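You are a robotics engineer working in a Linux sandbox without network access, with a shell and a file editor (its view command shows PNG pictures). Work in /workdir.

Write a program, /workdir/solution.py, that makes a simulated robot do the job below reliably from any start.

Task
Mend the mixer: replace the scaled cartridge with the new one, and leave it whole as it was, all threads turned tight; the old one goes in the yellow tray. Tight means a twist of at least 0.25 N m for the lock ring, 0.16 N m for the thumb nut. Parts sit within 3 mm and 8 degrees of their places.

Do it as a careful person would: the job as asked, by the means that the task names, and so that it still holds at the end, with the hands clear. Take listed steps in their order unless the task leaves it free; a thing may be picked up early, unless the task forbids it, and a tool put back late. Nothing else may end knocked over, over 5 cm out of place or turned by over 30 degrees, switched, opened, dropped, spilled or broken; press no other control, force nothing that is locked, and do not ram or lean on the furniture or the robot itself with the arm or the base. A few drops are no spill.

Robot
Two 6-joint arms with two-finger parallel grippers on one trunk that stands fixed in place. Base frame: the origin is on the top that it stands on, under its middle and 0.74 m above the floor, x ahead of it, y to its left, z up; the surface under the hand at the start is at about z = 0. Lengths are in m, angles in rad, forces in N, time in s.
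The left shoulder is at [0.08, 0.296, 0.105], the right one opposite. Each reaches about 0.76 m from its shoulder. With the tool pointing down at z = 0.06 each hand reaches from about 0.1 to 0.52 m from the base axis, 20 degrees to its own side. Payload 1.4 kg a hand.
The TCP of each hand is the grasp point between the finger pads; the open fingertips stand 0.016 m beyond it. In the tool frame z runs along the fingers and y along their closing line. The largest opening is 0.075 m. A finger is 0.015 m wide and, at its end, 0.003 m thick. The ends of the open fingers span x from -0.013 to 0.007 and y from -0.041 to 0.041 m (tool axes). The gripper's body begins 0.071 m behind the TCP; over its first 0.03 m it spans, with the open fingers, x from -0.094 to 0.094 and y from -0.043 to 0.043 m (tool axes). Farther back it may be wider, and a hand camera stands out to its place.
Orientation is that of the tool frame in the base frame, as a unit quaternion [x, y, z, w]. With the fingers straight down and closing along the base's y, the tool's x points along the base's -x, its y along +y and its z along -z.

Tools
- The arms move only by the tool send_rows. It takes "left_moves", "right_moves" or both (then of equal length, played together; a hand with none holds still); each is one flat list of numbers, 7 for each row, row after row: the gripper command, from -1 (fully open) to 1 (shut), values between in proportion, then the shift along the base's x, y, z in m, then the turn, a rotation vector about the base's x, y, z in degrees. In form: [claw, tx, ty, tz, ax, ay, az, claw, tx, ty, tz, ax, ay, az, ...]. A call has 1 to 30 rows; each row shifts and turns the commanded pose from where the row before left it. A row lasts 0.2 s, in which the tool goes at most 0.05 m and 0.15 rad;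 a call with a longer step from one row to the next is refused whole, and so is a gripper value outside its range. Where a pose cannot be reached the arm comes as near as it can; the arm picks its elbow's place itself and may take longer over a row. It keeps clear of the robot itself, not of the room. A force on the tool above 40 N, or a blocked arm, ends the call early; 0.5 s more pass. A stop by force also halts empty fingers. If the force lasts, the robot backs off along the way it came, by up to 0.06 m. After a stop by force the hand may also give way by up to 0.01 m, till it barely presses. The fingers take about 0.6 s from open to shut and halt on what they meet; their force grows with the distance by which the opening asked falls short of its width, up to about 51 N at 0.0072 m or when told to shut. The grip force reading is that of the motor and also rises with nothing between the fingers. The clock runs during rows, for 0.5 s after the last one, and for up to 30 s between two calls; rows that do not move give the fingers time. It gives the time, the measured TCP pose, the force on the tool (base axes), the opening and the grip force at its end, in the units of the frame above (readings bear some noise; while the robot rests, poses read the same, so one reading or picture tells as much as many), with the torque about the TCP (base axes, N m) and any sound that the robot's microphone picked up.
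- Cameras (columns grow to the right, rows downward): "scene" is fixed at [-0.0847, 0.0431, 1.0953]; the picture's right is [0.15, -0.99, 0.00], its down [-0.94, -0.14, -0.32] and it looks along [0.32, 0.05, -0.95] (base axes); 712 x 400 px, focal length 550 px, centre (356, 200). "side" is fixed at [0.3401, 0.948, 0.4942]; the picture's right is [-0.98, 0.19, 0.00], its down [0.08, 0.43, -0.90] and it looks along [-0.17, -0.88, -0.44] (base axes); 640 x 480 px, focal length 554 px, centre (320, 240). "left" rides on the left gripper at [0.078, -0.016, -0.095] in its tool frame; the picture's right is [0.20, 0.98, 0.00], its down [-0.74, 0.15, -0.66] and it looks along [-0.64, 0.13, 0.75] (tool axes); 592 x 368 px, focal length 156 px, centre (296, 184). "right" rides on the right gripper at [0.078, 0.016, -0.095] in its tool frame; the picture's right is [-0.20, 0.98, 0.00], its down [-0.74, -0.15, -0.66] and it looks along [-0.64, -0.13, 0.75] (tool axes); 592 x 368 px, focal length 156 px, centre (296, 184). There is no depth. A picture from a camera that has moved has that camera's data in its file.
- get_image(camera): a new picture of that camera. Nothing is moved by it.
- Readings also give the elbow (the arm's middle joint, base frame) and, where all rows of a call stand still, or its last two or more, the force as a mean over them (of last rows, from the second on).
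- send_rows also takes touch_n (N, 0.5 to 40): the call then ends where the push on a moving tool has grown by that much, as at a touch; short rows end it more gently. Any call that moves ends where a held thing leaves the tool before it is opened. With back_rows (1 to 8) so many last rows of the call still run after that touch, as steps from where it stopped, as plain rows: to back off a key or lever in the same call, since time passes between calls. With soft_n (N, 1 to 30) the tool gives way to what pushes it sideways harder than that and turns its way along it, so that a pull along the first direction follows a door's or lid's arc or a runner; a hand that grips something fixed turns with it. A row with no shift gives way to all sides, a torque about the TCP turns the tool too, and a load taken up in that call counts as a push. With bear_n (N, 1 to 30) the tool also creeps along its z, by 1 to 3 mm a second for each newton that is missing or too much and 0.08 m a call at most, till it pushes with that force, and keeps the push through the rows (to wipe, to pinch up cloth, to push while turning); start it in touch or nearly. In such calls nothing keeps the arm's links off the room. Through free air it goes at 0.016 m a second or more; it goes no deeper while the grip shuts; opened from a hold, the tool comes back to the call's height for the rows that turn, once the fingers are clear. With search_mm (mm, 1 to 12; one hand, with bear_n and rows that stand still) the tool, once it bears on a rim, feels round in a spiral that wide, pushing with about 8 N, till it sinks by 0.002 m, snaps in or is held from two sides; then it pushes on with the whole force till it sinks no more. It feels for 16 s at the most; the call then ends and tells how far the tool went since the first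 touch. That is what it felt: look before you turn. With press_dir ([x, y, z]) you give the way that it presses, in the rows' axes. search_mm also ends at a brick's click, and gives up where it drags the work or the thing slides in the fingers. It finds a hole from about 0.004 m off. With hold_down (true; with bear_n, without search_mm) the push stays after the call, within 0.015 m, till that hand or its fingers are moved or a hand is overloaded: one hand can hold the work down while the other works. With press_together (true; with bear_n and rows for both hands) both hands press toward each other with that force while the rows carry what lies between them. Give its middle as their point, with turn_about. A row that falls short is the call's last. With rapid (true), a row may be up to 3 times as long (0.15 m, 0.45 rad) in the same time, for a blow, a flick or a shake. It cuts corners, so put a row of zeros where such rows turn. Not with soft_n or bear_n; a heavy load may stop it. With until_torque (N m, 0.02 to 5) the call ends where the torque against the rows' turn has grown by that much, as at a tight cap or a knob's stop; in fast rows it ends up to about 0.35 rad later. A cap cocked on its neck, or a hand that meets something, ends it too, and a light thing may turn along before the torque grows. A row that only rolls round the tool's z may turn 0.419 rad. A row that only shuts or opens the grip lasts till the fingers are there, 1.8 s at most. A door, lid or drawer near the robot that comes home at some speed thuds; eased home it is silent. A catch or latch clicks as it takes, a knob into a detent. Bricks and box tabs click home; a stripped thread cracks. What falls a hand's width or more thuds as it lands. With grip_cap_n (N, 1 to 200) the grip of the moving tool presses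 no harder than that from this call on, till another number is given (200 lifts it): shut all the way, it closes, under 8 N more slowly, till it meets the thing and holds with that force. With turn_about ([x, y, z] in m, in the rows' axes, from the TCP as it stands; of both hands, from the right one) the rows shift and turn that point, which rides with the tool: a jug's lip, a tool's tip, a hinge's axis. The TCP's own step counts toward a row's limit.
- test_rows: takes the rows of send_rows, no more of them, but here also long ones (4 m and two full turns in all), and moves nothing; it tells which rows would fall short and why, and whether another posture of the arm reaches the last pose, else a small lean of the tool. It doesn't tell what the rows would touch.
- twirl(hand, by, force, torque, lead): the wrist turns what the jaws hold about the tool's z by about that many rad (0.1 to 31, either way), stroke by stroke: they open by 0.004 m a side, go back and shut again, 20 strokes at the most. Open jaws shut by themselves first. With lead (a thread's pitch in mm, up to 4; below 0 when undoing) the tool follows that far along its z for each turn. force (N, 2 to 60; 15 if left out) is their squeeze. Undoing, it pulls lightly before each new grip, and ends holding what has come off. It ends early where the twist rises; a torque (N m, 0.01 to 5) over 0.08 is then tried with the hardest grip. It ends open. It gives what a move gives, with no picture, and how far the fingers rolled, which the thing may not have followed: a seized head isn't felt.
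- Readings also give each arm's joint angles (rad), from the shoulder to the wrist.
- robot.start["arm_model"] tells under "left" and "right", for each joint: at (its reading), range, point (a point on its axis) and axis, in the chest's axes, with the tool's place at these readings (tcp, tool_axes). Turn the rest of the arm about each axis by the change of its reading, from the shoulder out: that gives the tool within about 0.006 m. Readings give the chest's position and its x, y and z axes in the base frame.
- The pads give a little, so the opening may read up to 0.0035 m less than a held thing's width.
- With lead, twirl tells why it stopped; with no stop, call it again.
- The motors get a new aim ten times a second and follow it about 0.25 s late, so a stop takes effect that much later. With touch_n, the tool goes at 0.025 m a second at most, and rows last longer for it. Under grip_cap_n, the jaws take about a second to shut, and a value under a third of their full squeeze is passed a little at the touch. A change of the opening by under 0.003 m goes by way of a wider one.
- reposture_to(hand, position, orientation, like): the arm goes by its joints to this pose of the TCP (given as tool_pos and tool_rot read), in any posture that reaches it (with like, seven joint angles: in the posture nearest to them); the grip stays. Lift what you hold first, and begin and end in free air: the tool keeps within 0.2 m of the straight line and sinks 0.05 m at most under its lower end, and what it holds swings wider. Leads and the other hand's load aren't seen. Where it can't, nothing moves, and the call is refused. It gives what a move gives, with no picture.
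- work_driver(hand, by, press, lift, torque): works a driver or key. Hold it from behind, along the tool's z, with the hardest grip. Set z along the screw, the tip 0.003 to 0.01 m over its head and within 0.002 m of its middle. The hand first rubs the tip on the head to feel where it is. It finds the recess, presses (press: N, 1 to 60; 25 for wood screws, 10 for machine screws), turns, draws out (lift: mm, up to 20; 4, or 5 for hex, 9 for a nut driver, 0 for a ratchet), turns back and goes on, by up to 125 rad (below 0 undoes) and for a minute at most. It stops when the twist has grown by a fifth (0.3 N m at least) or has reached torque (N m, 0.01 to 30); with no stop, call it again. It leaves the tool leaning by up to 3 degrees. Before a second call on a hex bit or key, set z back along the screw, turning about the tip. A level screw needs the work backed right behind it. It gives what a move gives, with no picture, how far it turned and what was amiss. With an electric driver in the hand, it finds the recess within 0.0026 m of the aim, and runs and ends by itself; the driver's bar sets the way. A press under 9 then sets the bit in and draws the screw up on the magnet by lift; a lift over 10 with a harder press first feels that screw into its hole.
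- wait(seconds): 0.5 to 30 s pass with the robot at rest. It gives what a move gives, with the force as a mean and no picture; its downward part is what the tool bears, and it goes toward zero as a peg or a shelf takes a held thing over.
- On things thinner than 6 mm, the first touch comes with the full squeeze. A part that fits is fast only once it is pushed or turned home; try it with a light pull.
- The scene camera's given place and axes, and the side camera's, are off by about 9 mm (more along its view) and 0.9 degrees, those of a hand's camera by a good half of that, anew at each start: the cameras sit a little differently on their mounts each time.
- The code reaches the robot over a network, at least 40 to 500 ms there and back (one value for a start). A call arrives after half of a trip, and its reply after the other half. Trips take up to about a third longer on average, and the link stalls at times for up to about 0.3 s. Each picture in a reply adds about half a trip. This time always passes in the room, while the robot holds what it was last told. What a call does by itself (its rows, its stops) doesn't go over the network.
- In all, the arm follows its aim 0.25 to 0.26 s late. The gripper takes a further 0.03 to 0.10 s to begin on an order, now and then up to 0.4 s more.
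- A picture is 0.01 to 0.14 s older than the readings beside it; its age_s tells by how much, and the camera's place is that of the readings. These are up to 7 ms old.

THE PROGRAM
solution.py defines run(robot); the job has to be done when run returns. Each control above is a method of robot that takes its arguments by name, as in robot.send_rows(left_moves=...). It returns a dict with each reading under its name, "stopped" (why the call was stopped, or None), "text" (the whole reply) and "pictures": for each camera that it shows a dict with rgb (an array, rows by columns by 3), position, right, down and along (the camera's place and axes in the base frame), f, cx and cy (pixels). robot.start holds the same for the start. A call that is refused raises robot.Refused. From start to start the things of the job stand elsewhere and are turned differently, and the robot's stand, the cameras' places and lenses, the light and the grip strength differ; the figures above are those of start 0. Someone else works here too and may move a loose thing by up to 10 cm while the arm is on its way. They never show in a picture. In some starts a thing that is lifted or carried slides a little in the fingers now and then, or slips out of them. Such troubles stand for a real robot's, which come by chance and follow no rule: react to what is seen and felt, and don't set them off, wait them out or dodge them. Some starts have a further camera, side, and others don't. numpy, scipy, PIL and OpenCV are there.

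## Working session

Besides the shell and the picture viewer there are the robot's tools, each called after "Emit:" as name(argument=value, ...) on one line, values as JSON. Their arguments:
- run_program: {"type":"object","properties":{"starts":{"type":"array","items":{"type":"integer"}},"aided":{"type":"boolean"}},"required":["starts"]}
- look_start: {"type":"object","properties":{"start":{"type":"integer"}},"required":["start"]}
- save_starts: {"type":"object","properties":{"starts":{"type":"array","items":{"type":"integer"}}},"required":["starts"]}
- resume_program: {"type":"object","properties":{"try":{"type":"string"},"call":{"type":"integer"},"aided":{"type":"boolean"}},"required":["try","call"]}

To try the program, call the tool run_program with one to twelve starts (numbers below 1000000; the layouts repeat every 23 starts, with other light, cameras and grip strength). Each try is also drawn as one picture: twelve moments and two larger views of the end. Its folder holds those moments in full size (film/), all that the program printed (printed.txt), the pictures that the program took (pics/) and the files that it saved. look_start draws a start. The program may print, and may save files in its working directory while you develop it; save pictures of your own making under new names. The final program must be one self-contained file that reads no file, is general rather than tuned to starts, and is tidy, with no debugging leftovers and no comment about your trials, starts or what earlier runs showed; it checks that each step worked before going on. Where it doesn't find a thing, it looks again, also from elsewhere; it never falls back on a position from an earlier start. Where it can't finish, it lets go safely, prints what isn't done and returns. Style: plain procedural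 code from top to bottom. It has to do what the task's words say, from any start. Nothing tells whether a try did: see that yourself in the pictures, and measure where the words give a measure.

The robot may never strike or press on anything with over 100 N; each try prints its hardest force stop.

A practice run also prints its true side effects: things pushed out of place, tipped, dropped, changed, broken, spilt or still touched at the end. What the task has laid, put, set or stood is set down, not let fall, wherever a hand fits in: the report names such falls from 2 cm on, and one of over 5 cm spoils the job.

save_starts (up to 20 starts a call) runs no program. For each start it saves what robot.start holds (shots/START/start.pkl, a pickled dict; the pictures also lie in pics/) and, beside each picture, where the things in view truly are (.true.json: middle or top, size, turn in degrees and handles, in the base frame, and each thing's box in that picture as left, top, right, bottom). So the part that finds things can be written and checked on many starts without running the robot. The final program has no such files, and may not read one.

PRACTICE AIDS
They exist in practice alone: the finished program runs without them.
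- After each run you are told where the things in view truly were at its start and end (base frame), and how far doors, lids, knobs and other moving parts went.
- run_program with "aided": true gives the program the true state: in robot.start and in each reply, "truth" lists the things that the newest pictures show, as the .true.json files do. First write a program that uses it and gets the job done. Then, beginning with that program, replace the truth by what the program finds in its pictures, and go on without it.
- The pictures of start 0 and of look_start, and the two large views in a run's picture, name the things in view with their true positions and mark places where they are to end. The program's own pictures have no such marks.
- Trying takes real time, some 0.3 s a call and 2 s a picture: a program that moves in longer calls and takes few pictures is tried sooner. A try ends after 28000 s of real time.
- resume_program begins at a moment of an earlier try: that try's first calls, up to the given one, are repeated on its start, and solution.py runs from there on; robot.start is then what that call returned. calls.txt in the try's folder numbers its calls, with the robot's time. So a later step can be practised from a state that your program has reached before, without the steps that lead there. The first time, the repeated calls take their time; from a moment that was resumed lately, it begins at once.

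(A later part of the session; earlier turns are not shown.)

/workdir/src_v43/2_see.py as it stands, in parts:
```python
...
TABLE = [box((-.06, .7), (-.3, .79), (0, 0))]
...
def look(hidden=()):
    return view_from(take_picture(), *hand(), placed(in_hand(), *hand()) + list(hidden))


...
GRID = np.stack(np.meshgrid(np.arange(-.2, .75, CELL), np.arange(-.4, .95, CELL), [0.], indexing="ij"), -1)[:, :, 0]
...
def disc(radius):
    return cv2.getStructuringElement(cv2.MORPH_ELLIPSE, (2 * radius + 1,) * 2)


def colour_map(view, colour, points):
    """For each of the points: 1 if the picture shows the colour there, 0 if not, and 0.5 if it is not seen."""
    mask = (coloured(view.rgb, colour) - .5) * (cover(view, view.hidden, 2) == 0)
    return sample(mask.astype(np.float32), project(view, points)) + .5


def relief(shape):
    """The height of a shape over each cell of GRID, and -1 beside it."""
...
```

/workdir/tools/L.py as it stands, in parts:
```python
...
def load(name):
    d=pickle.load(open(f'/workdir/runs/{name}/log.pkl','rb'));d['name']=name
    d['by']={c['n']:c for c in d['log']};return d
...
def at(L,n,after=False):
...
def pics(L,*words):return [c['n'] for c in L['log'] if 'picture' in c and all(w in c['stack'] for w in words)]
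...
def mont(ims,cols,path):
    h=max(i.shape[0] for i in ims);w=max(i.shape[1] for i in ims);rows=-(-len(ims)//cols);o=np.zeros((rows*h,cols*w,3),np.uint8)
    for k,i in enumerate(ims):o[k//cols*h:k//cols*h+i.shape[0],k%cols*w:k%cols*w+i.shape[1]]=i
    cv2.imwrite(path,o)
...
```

Emit:
run_program(starts=[3013,3014,3015,3016,3017,3018,3019,3020,3021,3022,3023,3024])

```text
start 3013: the program ran to its end; ended at 1506 s after 733 calls; force stops 0; side effects: none; picture: runs/043_start3013/film.png
truly, at the start (base frame, m): new cartridge middle [0.136, 0.072, 0.043], turned 43.0 degrees; mixer handle middle [0.208, 0.2, 0.136], turned -90.0 degrees; cover dome middle [0.24, 0.2, 0.109], turned -90.0 degrees; thumb nut middle [0.24, 0.2, 0.154], turned -90.0 degrees; yellow tray top [0.35, 0.03, 0.004], turned -160.0 degrees; leaflet middle [0.476, 0.382, 0.133], turned -74.0 degrees; scrap tray middle [0.35, 0.03, 0.013], turned -160.0 degrees
truly, at the end (base frame, m): new cartridge middle [0.239, 0.2, 0.113], turned -87.0 degrees; mixer handle middle [0.209, 0.199, 0.136], turned -87.0 degrees; cover dome middle [0.24, 0.2, 0.109], turned -95.0 degrees; thumb nut middle [0.24, 0.2, 0.154], turned -20.0 degrees; scaled cartridge middle [0.355, 0.029, 0.047], turned -103.0 degrees; yellow tray top [0.35, 0.03, 0.004], turned -160.0 degrees; leaflet middle [0.476, 0.382, 0.133], turned -74.0 degrees
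The mixer is mended.

start 3014: the program ran to its end; ended at 1192 s after 722 calls; force stops 0; side effects: none; picture: runs/043_start3014/film.png
truly, at the start (base frame, m): new cartridge middle [0.16, 0.007, 0.043], turned -179.0 degrees; mixer handle middle [0.308, 0.15, 0.136], turned -90.0 degrees; cover dome middle [0.34, 0.15, 0.109], turned -90.0 degrees; thumb nut middle [0.34, 0.15, 0.154], turned -90.0 degrees; yellow tray top [0.227, -0.153, 0.004], turned -1.0 degrees; scrap tray middle [0.227, -0.153, 0.013], turned -1.0 degrees; leaflet middle [0.63, 0.463, 0.133], turned -89.0 degrees
truly, at the end (base frame, m): new cartridge middle [0.338, 0.15, 0.113], turned -92.0 degrees; mixer handle middle [0.308, 0.151, 0.136], turned -92.0 degrees; cover dome middle [0.34, 0.15, 0.109], turned -95.0 degrees; thumb nut middle [0.34, 0.15, 0.154], turned -21.0 degrees; scaled cartridge middle [0.219, -0.152, 0.047], turned -133.0 degrees; yellow tray top [0.227, -0.153, 0.004], turned -1.0 degrees; scrap tray middle [0.227, -0.153, 0.013], turned -1.0 degrees
The mixer is mended.

start 3015: the program ran to its end; ended at 1746 s after 968 calls; force stops 0; side effects: none; picture: runs/043_start3015/film.png
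truly, at the start (base frame, m): new cartridge middle [0.253, 0.122, 0.043], turned -122.0 degrees; mixer handle middle [0.309, 0.256, 0.136], turned -103.0 degrees; cover dome middle [0.34, 0.25, 0.109], turned -90.0 degrees; thumb nut middle [0.34, 0.25, 0.154], turned -93.0 degrees; yellow tray top [0.334, -0.095, 0.004], turned -52.0 degrees; scrap tray middle [0.334, -0.095, 0.013], turned -52.0 degrees; leaflet middle [0.604, 0.61, 0.133], turned -103.0 degrees
truly, at the end (base frame, m): new cartridge middle [0.338, 0.25, 0.113], turned -90.0 degrees; mixer handle middle [0.308, 0.251, 0.136], turned -91.0 degrees; cover dome middle [0.34, 0.25, 0.109], turned -92.0 degrees; thumb nut middle [0.34, 0.25, 0.154], turned 45.0 degrees; scaled cartridge middle [0.333, -0.09, 0.047], turned -134.0 degrees; yellow tray top [0.335, -0.095, 0.004], turned -52.0 degrees; scrap tray middle [0.335, -0.095, 0.013], turned -52.0 degrees
Mishap: the lock ring slipped out of the fingers.
Mishap: the limit collar slipped out of the fingers.
Mishap: the thumb nut slipped out of the fingers.
The mixer is mended.

start 3016: the program ran to its end; ended at 1315 s after 740 calls; force stops 0; side effects: none; picture: runs/043_start3016/film.png
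truly, at the start (base frame, m): new cartridge middle [0.159, 0.041, 0.043], turned 97.0 degrees; mixer handle middle [0.258, 0.15, 0.136], turned -90.0 degrees; cover dome middle [0.29, 0.15, 0.109], turned -90.0 degrees; thumb nut middle [0.29, 0.15, 0.154], turned -90.0 degrees; yellow tray top [0.172, -0.124, 0.004], turned -125.0 degrees; leaflet middle [0.463, 0.473, 0.133], turned -89.0 degrees; scrap tray middle [0.172, -0.124, 0.013], turned -125.0 degrees
truly, at the end (base frame, m): new cartridge middle [0.288, 0.15, 0.113], turned -91.0 degrees; limit collar middle [-0.068, 0.734, 0.005], turned 44.0 degrees; mixer handle middle [0.167, 0.63, 0.007], turned -18.0 degrees; lock ring middle [0.29, 0.15, 0.101], turned -77.0 degrees; cover dome middle [0.016, 0.628, 0.017], turned 42.0 degrees; thumb nut middle [0.101, 0.66, 0.008], turned 59.0 degrees; scaled cartridge middle [0.171, -0.125, 0.047], turned -132.0 degrees; yellow tray top [0.172, -0.124, 0.004], turned -125.0 degrees; leaflet middle [0.463, 0.473, 0.133], turned -89.0 degrees; scrap tray middle [0.172, -0.124, 0.013], turned -125.0 degrees
Mishap: the limit collar is not to be seen.
Mishap: the limit collar is not to be seen.
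Mishap: the limit collar is not to be seen.
Mishap: the limit collar is not to be seen.
Mishap: the limit collar is not to be seen.
Mishap: the limit collar is not to be seen.
Mishap: the limit collar is not to be seen.
Stopped: too many mishaps with the limit collar.
Not done: put on the limit collar, put on the cover dome, put on the handle, put on the thumb nut, straighten the handle.

start 3017: the program ran to its end; ended at 1393 s after 747 calls; force stops 0; side effects: none; picture: runs/043_start3017/film.png
truly, at the start (base frame, m): new cartridge middle [0.268, 0.161, 0.043], turned 77.0 degrees; mixer handle middle [0.309, 0.256, 0.136], turned -103.0 degrees; cover dome middle [0.34, 0.25, 0.109], turned -90.0 degrees; thumb nut middle [0.34, 0.25, 0.154], turned -93.0 degrees; yellow tray top [0.274, 0.046, 0.004], turned -85.0 degrees; scrap tray middle [0.274, 0.046, 0.013], turned -85.0 degrees; leaflet middle [0.643, 0.561, 0.133], turned -96.0 degrees
truly, at the end (base frame, m): new cartridge middle [0.339, 0.25, 0.113], turned -88.0 degrees; mixer handle middle [0.309, 0.249, 0.136], turned -89.0 degrees; cover dome middle [0.34, 0.25, 0.109], turned -90.0 degrees; thumb nut middle [0.34, 0.25, 0.154], turned -16.0 degrees; scaled cartridge middle [0.276, 0.042, 0.047], turned -135.0 degrees; yellow tray top [0.274, 0.046, 0.004], turned -85.0 degrees
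The mixer is mended.

start 3018: the program ran to its end; ended at 1329 s after 712 calls; force stops 0; side effects: none; picture: runs/043_start3018/film.png
truly, at the start (base frame, m): new cartridge middle [0.153, 0.063, 0.043], turned 59.0 degrees; mixer handle middle [0.258, 0.15, 0.136], turned -90.0 degrees; cover dome middle [0.29, 0.15, 0.109], turned -90.0 degrees; thumb nut middle [0.29, 0.15, 0.154], turned -90.0 degrees; yellow tray top [0.283, -0.192, 0.004], turned -70.0 degrees; leaflet middle [0.577, 0.334, 0.133], turned -78.0 degrees; scrap tray middle [0.283, -0.192, 0.013], turned -70.0 degrees
truly, at the end (base frame, m): new cartridge middle [0.289, 0.15, 0.113], turned -93.0 degrees; mixer handle middle [0.259, 0.151, 0.136], turned -93.0 degrees; cover dome middle [0.29, 0.15, 0.109], turned -90.0 degrees; thumb nut middle [0.29, 0.15, 0.154], turned -20.0 degrees; scaled cartridge middle [0.288, -0.191, 0.047], turned -122.0 degrees; yellow tray top [0.283, -0.192, 0.004], turned -70.0 degrees; scrap tray middle [0.283, -0.192, 0.013], turned -70.0 degrees
The mixer is mended.

start 3019: the program ran to its end; ended at 1277 s after 699 calls; force stops 0; side effects: none; picture: runs/043_start3019/film.png
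truly, at the start (base frame, m): new cartridge middle [0.163, 0.121, 0.043], turned -105.0 degrees; mixer handle middle [0.258, 0.15, 0.136], turned -90.0 degrees; cover dome middle [0.29, 0.15, 0.109], turned -90.0 degrees; thumb nut middle [0.29, 0.15, 0.154], turned -90.0 degrees; yellow tray top [0.143, -0.083, 0.004], turned -14.0 degrees; leaflet middle [0.502, 0.412, 0.133], turned -72.0 degrees; scrap tray middle [0.143, -0.083, 0.013], turned -14.0 degrees
truly, at the end (base frame, m): new cartridge middle [0.289, 0.15, 0.113], turned -91.0 degrees; mixer handle middle [0.259, 0.151, 0.136], turned -91.0 degrees; cover dome middle [0.29, 0.15, 0.109], turned -92.0 degrees; thumb nut middle [0.29, 0.15, 0.154], turned -23.0 degrees; scaled cartridge middle [0.143, -0.086, 0.047], turned -133.0 degrees; yellow tray top [0.143, -0.083, 0.004], turned -14.0 degrees; leaflet middle [0.502, 0.412, 0.133], turned -72.0 degrees; scrap tray middle [0.143, -0.083, 0.013], turned -14.0 degrees
The mixer is mended.

start 3020: the program ran to its end; ended at 1885 s after 929 calls; force stops 0; side effects: none; picture: runs/043_start3020/film.png
truly, at the start (base frame, m): new cartridge middle [0.191, 0.152, 0.043], turned -133.0 degrees; mixer handle middle [0.258, 0.2, 0.136], turned -90.0 degrees; cover dome middle [0.29, 0.2, 0.109], turned -90.0 degrees; thumb nut middle [0.29, 0.2, 0.154], turned -90.0 degrees; yellow tray top [0.194, -0.118, 0.004], turned -104.0 degrees; leaflet middle [0.57, 0.496, 0.133], turned -104.0 degrees; scrap tray middle [0.194, -0.118, 0.013], turned -104.0 degrees
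truly, at the end (base frame, m): new cartridge middle [0.289, 0.2, 0.113], turned -91.0 degrees; mixer handle middle [0.259, 0.201, 0.136], turned -91.0 degrees; cover dome middle [0.29, 0.2, 0.109], turned 102.0 degrees; thumb nut middle [0.29, 0.2, 0.154], turned -23.0 degrees; scaled cartridge middle [0.198, -0.119, 0.047], turned -138.0 degrees; yellow tray top [0.194, -0.118, 0.004], turned -104.0 degrees; scrap tray middle [0.194, -0.118, 0.013], turned -104.0 degrees; leaflet middle [0.57, 0.496, 0.133], turned -104.0 degrees
Mishap: the cover dome slipped out of the fingers.
The mixer is mended.

start 3021: the program ran to its end; ended at 1250 s after 699 calls; force stops 0; side effects: none; picture: runs/043_start3021/film.png
truly, at the start (base frame, m): new cartridge middle [0.303, -0.066, 0.043], turned 37.0 degrees; mixer handle middle [0.308, 0.2, 0.136], turned -90.0 degrees; cover dome middle [0.34, 0.2, 0.109], turned -90.0 degrees; thumb nut middle [0.34, 0.2, 0.154], turned -90.0 degrees; yellow tray top [0.226, 0.095, 0.004], turned 6.0 degrees; leaflet middle [0.559, 0.448, 0.133], turned -92.0 degrees; scrap tray middle [0.226, 0.095, 0.013], turned 6.0 degrees
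truly, at the end (base frame, m): new cartridge middle [0.339, 0.2, 0.113], turned -87.0 degrees; mixer handle middle [0.309, 0.2, 0.136], turned -90.0 degrees; cover dome middle [0.34, 0.2, 0.109], turned -90.0 degrees; thumb nut middle [0.34, 0.2, 0.154], turned -25.0 degrees; scaled cartridge middle [0.228, 0.094, 0.047], turned -121.0 degrees; yellow tray top [0.227, 0.095, 0.004], turned 6.0 degrees; leaflet middle [0.559, 0.448, 0.133], turned -92.0 degrees
The mixer is mended.

start 3022: the program ran to its end; ended at 1454 s after 689 calls; force stops 0; side effects: none; picture: runs/043_start3022/film.png
truly, at the start (base frame, m): new cartridge middle [0.15, 0.11, 0.043], turned 139.0 degrees; mixer handle middle [0.308, 0.15, 0.136], turned -90.0 degrees; cover dome middle [0.34, 0.15, 0.109], turned -90.0 degrees; thumb nut middle [0.34, 0.15, 0.154], turned -90.0 degrees; yellow tray top [0.263, -0.071, 0.004], turned -100.0 degrees; leaflet middle [0.506, 0.518, 0.133], turned -88.0 degrees; scrap tray middle [0.263, -0.071, 0.013], turned -100.0 degrees
truly, at the end (base frame, m): new cartridge middle [0.338, 0.15, 0.113], turned -91.0 degrees; mixer handle middle [0.308, 0.151, 0.136], turned -91.0 degrees; cover dome middle [0.34, 0.15, 0.109], turned -93.0 degrees; thumb nut middle [0.34, 0.15, 0.154], turned -20.0 degrees; scaled cartridge middle [0.266, -0.07, 0.047], turned -122.0 degrees; yellow tray top [0.263, -0.071, 0.004], turned -100.0 degrees; leaflet middle [0.506, 0.518, 0.133], turned -88.0 degrees; scrap tray middle [0.263, -0.071, 0.013], turned -100.0 degrees
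The mixer is mended.

start 3023: the program ran to its end; ended at 1209 s after 703 calls; force stops 0; side effects: none; picture: runs/043_start3023/film.png
truly, at the start (base frame, m): new cartridge middle [0.154, 0.024, 0.043], turned -135.0 degrees; mixer handle middle [0.258, 0.2, 0.136], turned -90.0 degrees; cover dome middle [0.29, 0.2, 0.109], turned -90.0 degrees; thumb nut middle [0.29, 0.2, 0.154], turned -90.0 degrees; yellow tray top [0.307, -0.107, 0.004], turned -69.0 degrees; leaflet middle [0.604, 0.383, 0.133], turned -88.0 degrees; scrap tray middle [0.307, -0.107, 0.013], turned -69.0 degrees
truly, at the end (base frame, m): new cartridge middle [0.289, 0.2, 0.113], turned -88.0 degrees; mixer handle middle [0.259, 0.199, 0.136], turned -88.0 degrees; cover dome middle [0.29, 0.2, 0.109], turned -95.0 degrees; thumb nut middle [0.29, 0.2, 0.154], turned -32.0 degrees; scaled cartridge middle [0.31, -0.104, 0.047], turned -124.0 degrees; yellow tray top [0.307, -0.107, 0.004], turned -69.0 degrees; scrap tray middle [0.307, -0.107, 0.013], turned -69.0 degrees
The mixer is mended.

start 3024: the program ran to its end; ended at 1231 s after 724 calls; force stops 0; side effects: none; picture: runs/043_start3024/film.png
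truly, at the start (base frame, m): new cartridge middle [0.271, 0.016, 0.043], turned -73.0 degrees; mixer handle middle [0.308, 0.15, 0.136], turned -90.0 degrees; cover dome middle [0.34, 0.15, 0.109], turned -90.0 degrees; thumb nut middle [0.34, 0.15, 0.154], turned -90.0 degrees; yellow tray top [0.224, -0.082, 0.004], turned 175.0 degrees; scrap tray middle [0.224, -0.082, 0.013], turned 175.0 degrees; leaflet middle [0.488, 0.545, 0.133], turned -104.0 degrees
truly, at the end (base frame, m): new cartridge middle [0.338, 0.15, 0.113], turned -87.0 degrees; mixer handle middle [0.309, 0.149, 0.136], turned -87.0 degrees; cover dome middle [0.34, 0.15, 0.109], turned -92.0 degrees; thumb nut middle [0.34, 0.15, 0.154], turned -20.0 degrees; scaled cartridge middle [0.225, -0.083, 0.047], turned -129.0 degrees; yellow tray top [0.224, -0.082, 0.004], turned 175.0 degrees; leaflet middle [0.488, 0.545, 0.133], turned -104.0 degrees; scrap tray middle [0.224, -0.082, 0.013], turned 175.0 degrees
The mixer is mended.
```

View /workdir/runs/043_start3016/film.png

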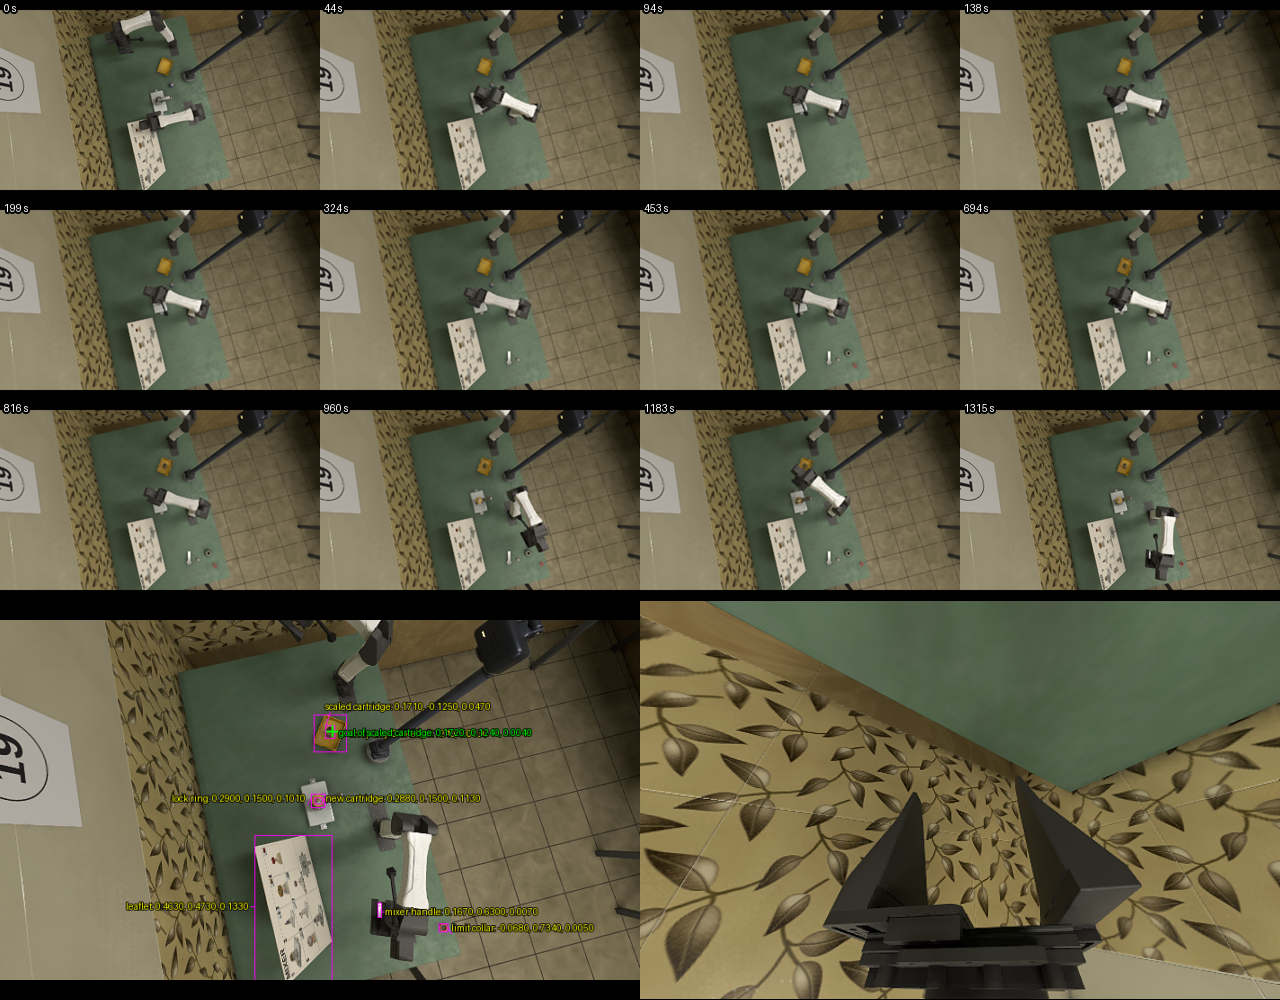

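```bash
cd /workdir; ls runs/043_start3016 runs/043_start3016/pics | head -30; ls runs/043_start3016/pics | wc -l; tail -5 runs/043_start3016/calls.txt | cut -c1-300; cat tools/phase.py
```

```text
runs/043_start3016:
calls.txt
film
film.png
pics
printed.txt
solution.py

runs/043_start3016/pics:
000_left.json
000_left.png
000_right.json
000_right.png
000_scene.json
000_scene.png
000_side.json
000_side.png
008_left.json
008_left.png
010_left.json
010_left.png
014_left.json
014_left.png
018_left.json
018_left.png
022_left.json
022_left.png
025_left.json
025_left.png
029_left.json
362
736 1306.6 s get_image
737 1308.0 s reposture_to
738 1309.3 s send_rows
739 1314.1 s send_rows
740 1315.1 s reposture_to
"""where the pictures of a final-build run were taken: M mixer, S store, o other"""
import glob,json,sys,numpy as np
for d in sorted(sum([glob.glob(f'/workdir/runs/{a}*') for a in sys.argv[1:]],[])):
    out=[]
    for f in sorted(glob.glob(d+'/pics/*_left.json'),key=lambda f:int(f.split('/')[-1].split('_')[0])):
        j=json.load(open(f));p=np.array(j['position']);al=np.array(j['along'])
        az=np.degrees(np.arctan2(p[1]-.3,p[0]-.06))
        k=('S' if az>55 else 'M')
        k=k.lower() if p[2]<.22 else k
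        if out and out[-1][0]==k:out[-1][1]+=1
        else:out.append([k,1])
    print(d[-4:],' '.join(f'{k}{n}' for k,n in out))
```

```bash
cd /workdir && python3 - <<'E'
import glob,json,numpy as np
d='runs/043_start3016'
for f in sorted(glob.glob(d+'/pics/*_left.json'),key=lambda f:int(f.split('/')[-1].split('_')[0])):
    j=json.load(open(f));p=np.array(j['position'])
    az=np.degrees(np.arctan2(p[1]-.3,p[0]-.06))
    if az>55: print(f.split('/')[-1][:3],p.round(3),round(az),end=' | ')
E
```

```text
008 [0.134 0.438 0.285] 62 | 010 [0.134 0.438 0.285] 62 | 158 [0.104 0.461 0.279] 75 | 182 [0.103 0.462 0.278] 75 | 205 [0.103 0.463 0.279] 75 | 230 [0.102 0.461 0.279] 75 | 293 [0.103 0.46  0.28 ] 75 | 296 [0.064 0.464 0.28 ] 89 | 376 [0.106 0.448 0.28 ] 73 | 380 [0.134 0.652 0.128] 78 | 382 [0.046 0.704 0.135] 92 | 384 [0.224 0.702 0.127] 68 | 386 [0.134 0.646 0.127] 78 | 394 [0.135 0.645 0.103] 78 | 488 [0.055 0.453 0.282] 92 | 491 [0.016 0.644 0.127] 97 | 493 [-0.083  0.662  0.131] 112 | 495 [0.083 0.72  0.124] 87 | 500 [0.053 0.453 0.283] 93 | 503 [0.058 0.371 0.28 ] 92 | 506 [0.096 0.365 0.279] 61 | 509 [0.074 0.346 0.273] 74 | 512 [0.05  0.481 0.283] 93 | 543 [0.055 0.452 0.282] 92 | 546 [0.058 0.37  0.28 ] 92 | 549 [0.096 0.365 0.279] 61 | 553 [0.073 0.347 0.274] 74 | 556 [0.05  0.482 0.282] 93 | 587 [0.055 0.453 0.282] 92 | 590 [0.057 0.371 0.28 ] 92 | 593 [0.095 0.365 0.278] 61 | 596 [0.074 0.347 0.274] 74 | 599 [0.05  0.482 0.282] 93 | 630 [0.055 0.453 0.282] 92 | 633 [0.057 0.37  0.28 ] 92 | 636 [0.095 0.365 0.279] 62 | 639 [0.073 0.347 0.274] 74 | 642 [0.05  0.481 0.282] 93 | 673 [0.055 0.452 0.282] 92 | 676 [0.057 0.37  0.279] 92 | 679 [0.096 0.366 0.28 ] 61 | 682 [0.074 0.347 0.273] 74 | 685 [0.051 0.481 0.283] 93 | 716 [0.055 0.453 0.283] 92 | 719 [0.057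 0.37  0.279] 93 | 722 [0.096 0.365 0.279] 61 | 725 [0.074 0.347 0.274] 73 | 728 [0.051 0.482 0.283] 93 | 759 [0.055 0.451 0.283] 92 | 762 [0.057 0.37  0.28 ] 92 | 765 [0.096 0.365 0.279] 61 | 768 [0.074 0.348 0.274] 74 | 771 [0.05  0.481 0.282] 93 | 
```

```bash
cd /workdir && python3 - <<'E'
import cv2,numpy as np
d='runs/043_start3016/pics/'
ims=[]
for n in (230,293,488,491,493,495,500,503,512):
    im=cv2.imread(d+f'{n:03d}_left.png');cv2.putText(im,str(n),(4,18),0,.6,(255,255,255),2);ims.append(im)
cv2.imwrite('v/a.png',np.vstack([np.hstack(ims[i:i+3]) for i in (0,3,6)]))
E
sed -n 484,502p runs/043_start3016/calls.txt
```

```text
484 938.8 s get_image
485 940.2 s reposture_to
486 941.5 s send_rows
487 942.9 s send_rows
488 948.5 s send_rows
489 949.4 s reposture_to
490 949.7 s get_image
491 952.1 s send_rows
492 953.0 s reposture_to
493 953.3 s get_image
494 955.9 s send_rows
495 956.8 s reposture_to
496 957.1 s get_image
497 959.5 s send_rows
498 960.5 s reposture_to
499 960.7 s get_image
500 963.5 s send_rows
501 964.5 s reposture_to
502 964.7 s get_image
```

View /workdir/v/a.png

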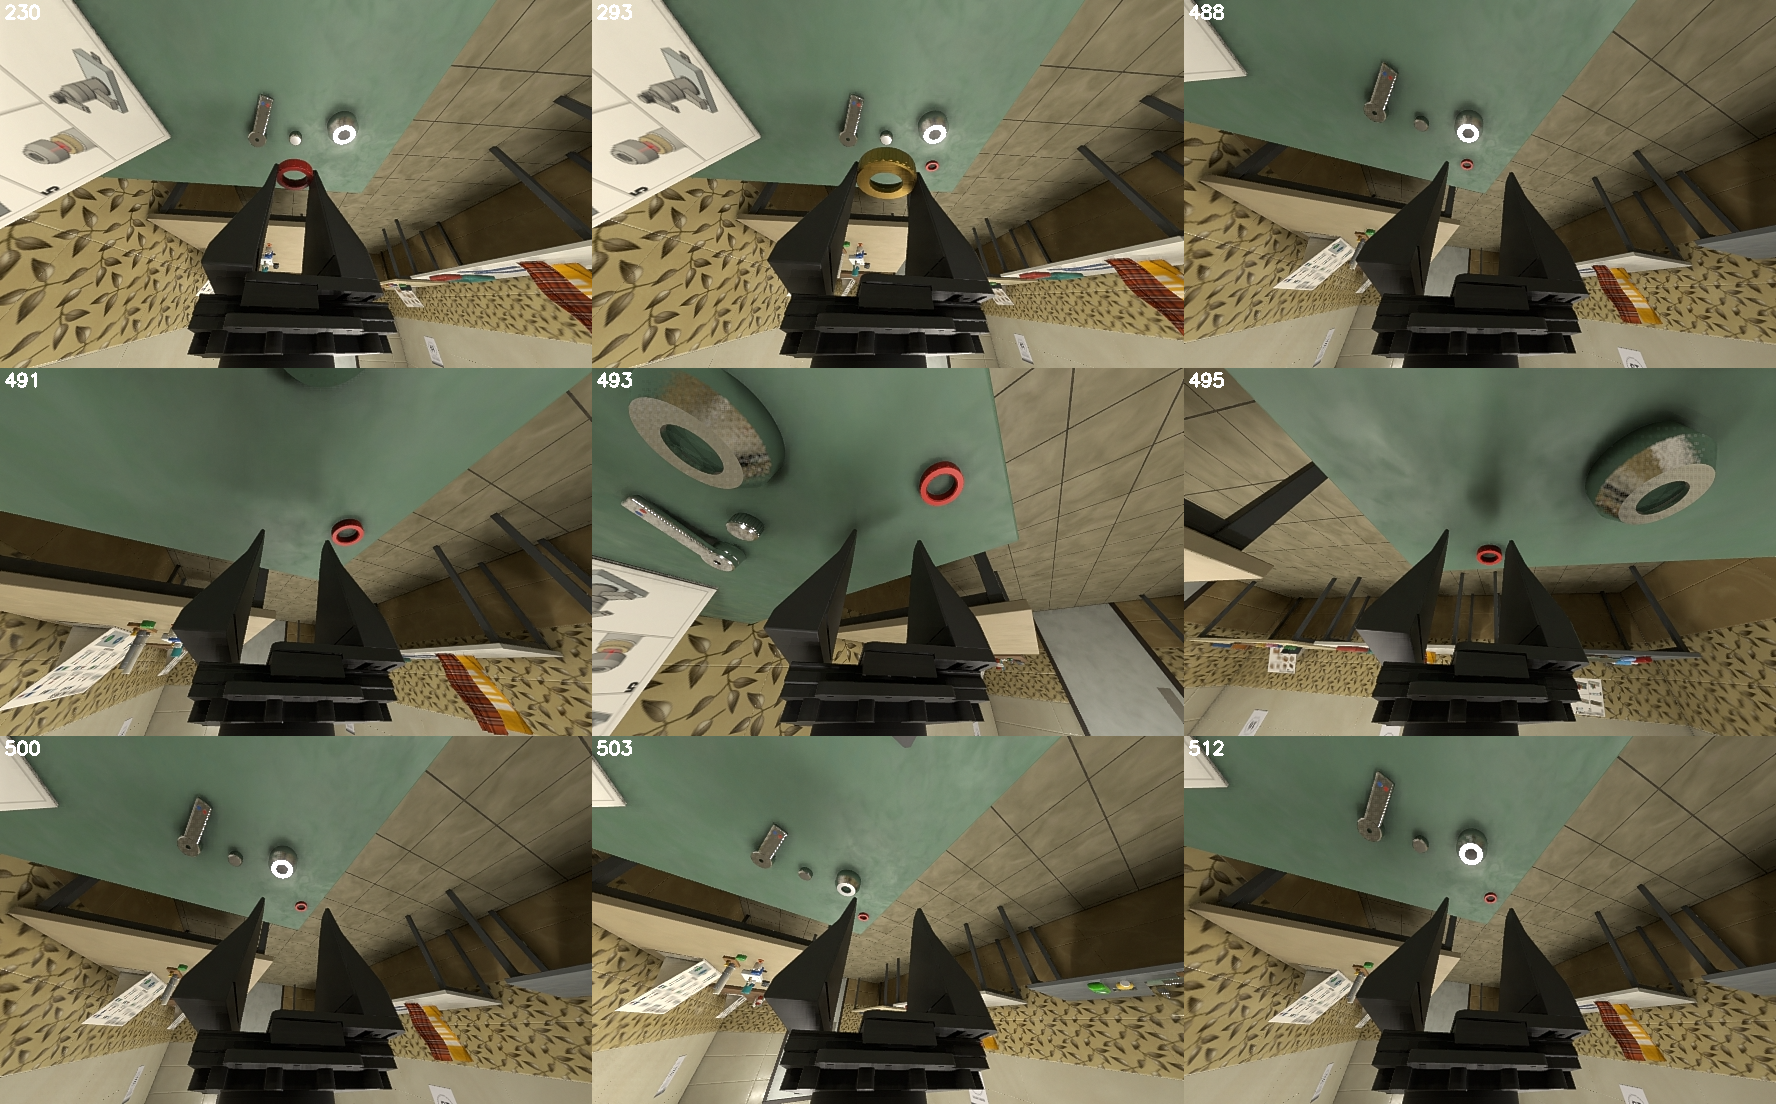

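```bash
cd /workdir && cat > tools/t1.py <<'E'
exec(open('/workdir/tools/L.py').read())
ims=[]
for name in sorted(os.path.basename(os.path.dirname(p)) for a in sys.argv[1:] for p in glob.glob(f'/workdir/runs/{a}*/log.pkl')):
    L=load(name);acc=np.zeros(GRID.shape[:2],bool)
    ns=pics(L,'free_spot')[:1]+pics(L,'search')[:3]+pics(L,'search')[-2:]+pics(L,'see_tray')[-3:-1]
    for n in ns:
        at(L,n);v=look();g=cv2.morphologyEx(np.uint8(colour_map(v,'table',GRID)>.6),cv2.MORPH_OPEN,disc(3))
        k,lab,st,_=cv2.connectedComponentsWithStats(g);acc|=lab==1+st[1:,4].argmax()
    P=GRID[acc];print(name,int(name.split('start')[1])%23,P.min(0)[:2].round(3),P.max(0)[:2].round(3), 'xmin at y .5-.7',P[(P[:,1]>.5)&(P[:,1]<.7),0].min().round(3),'ymax at x 0-.1',P[(P[:,0]>0)&(P[:,0]<.1),1].max().round(3))
    ims.append(cv2.resize(np.uint8(255*np.dstack([acc,acc,relief(TABLE)>-1])),None,fx=.4,fy=.4))
mont(ims,6,'/workdir/v/a.png')
E
python3 tools/t1.py 039 041
```

```text
039_start2012 11 [-0.074 -0.4  ] [0.748 0.872] xmin at y .5-.7 -0.074 ymax at x 0-.1 0.854
039_start2013 12 [-0.066 -0.4  ] [0.748 0.85 ] xmin at y .5-.7 -0.062 ymax at x 0-.1 0.838
039_start2014 13 [-0.074 -0.4  ] [0.748 0.87 ] xmin at y .5-.7 -0.07 ymax at x 0-.1 0.86
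039_start2015 14 [-0.064 -0.4  ] [0.748 0.876] xmin at y .5-.7 -0.062 ymax at x 0-.1 0.862
039_start2016 15 [-0.066 -0.4  ] [0.748 0.864] xmin at y .5-.7 -0.066 ymax at x 0-.1 0.864
039_start2017 16 [-0.076 -0.4  ] [0.748 0.874] xmin at y .5-.7 -0.074 ymax at x 0-.1 0.86
039_start2018 17 [-0.074 -0.4  ] [0.748 0.888] xmin at y .5-.7 -0.072 ymax at x 0-.1 0.872
039_start2019 18 [-0.076 -0.4  ] [0.748 0.86 ] xmin at y .5-.7 -0.066 ymax at x 0-.1 0.858
039_start2020 19 [-0.052 -0.4  ] [0.748 0.876] xmin at y .5-.7 -0.05 ymax at x 0-.1 0.874
039_start2021 20 [-0.062 -0.4  ] [0.748 0.88 ] xmin at y .5-.7 -0.06 ymax at x 0-.1 0.874
039_start2022 21 [-0.172 -0.4  ] [0.694 0.818] xmin at y .5-.7 -0.17 ymax at x 0-.1 0.806
039_start2023 22 [-0.158 -0.4  ] [0.714 0.824] xmin at y .5-.7 -0.156 ymax at x 0-.1 0.812
041_start2024 0 [-0.17 -0.4 ] [0.7  0.91] xmin at y .5-.7 -0.166 ymax at x 0-.1 0.908
041_start2025 1 [-0.054 -0.4  ] [0.748 0.87 ] xmin at y .5-.7 -0.052 ymax at x 0-.1 0.86
041_start2026 2 [-0.064 -0.4  ] [0.748 0.926] xmin at y .5-.7 -0.062 ymax at x 0-.1 0.874
041_start2027 3 [-0.126 -0.4  ] [0.748 0.88 ] xmin at y .5-.7 -0.124 ymax at x 0-.1 0.88
041_start2028 4 [-0.058 -0.4  ] [0.748 0.948] xmin at y .5-.7 -0.056 ymax at x 0-.1 0.94
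041_start2029 5 [-0.136 -0.4  ] [0.736 0.87 ] xmin at y .5-.7 -0.134 ymax at x 0-.1 0.852
041_start2030 6 [-0.096 -0.4  ] [0.748 0.852] xmin at y .5-.7 -0.092 ymax at x 0-.1 0.848
041_start2031 7 [-0.12 -0.4 ] [0.748 0.92 ] xmin at y .5-.7 -0.118 ymax at x 0-.1 0.904
041_start2032 8 [-0.068 -0.4  ] [0.748 0.912] xmin at y .5-.7 -0.068 ymax at x 0-.1 0.912
041_start2033 9 [-0.07 -0.4 ] [0.748 0.872] xmin at y .5-.7 -0.056 ymax at x 0-.1 0.872
041_start2034 10 [-0.116 -0.4  ] [0.748 0.922] xmin at y .5-.7 -0.112 ymax at x 0-.1 0.916
041_start3010 20 [-0.068 -0.4  ] [0.748 0.88 ] xmin at y .5-.7 -0.064 ymax at x 0-.1 0.87
```

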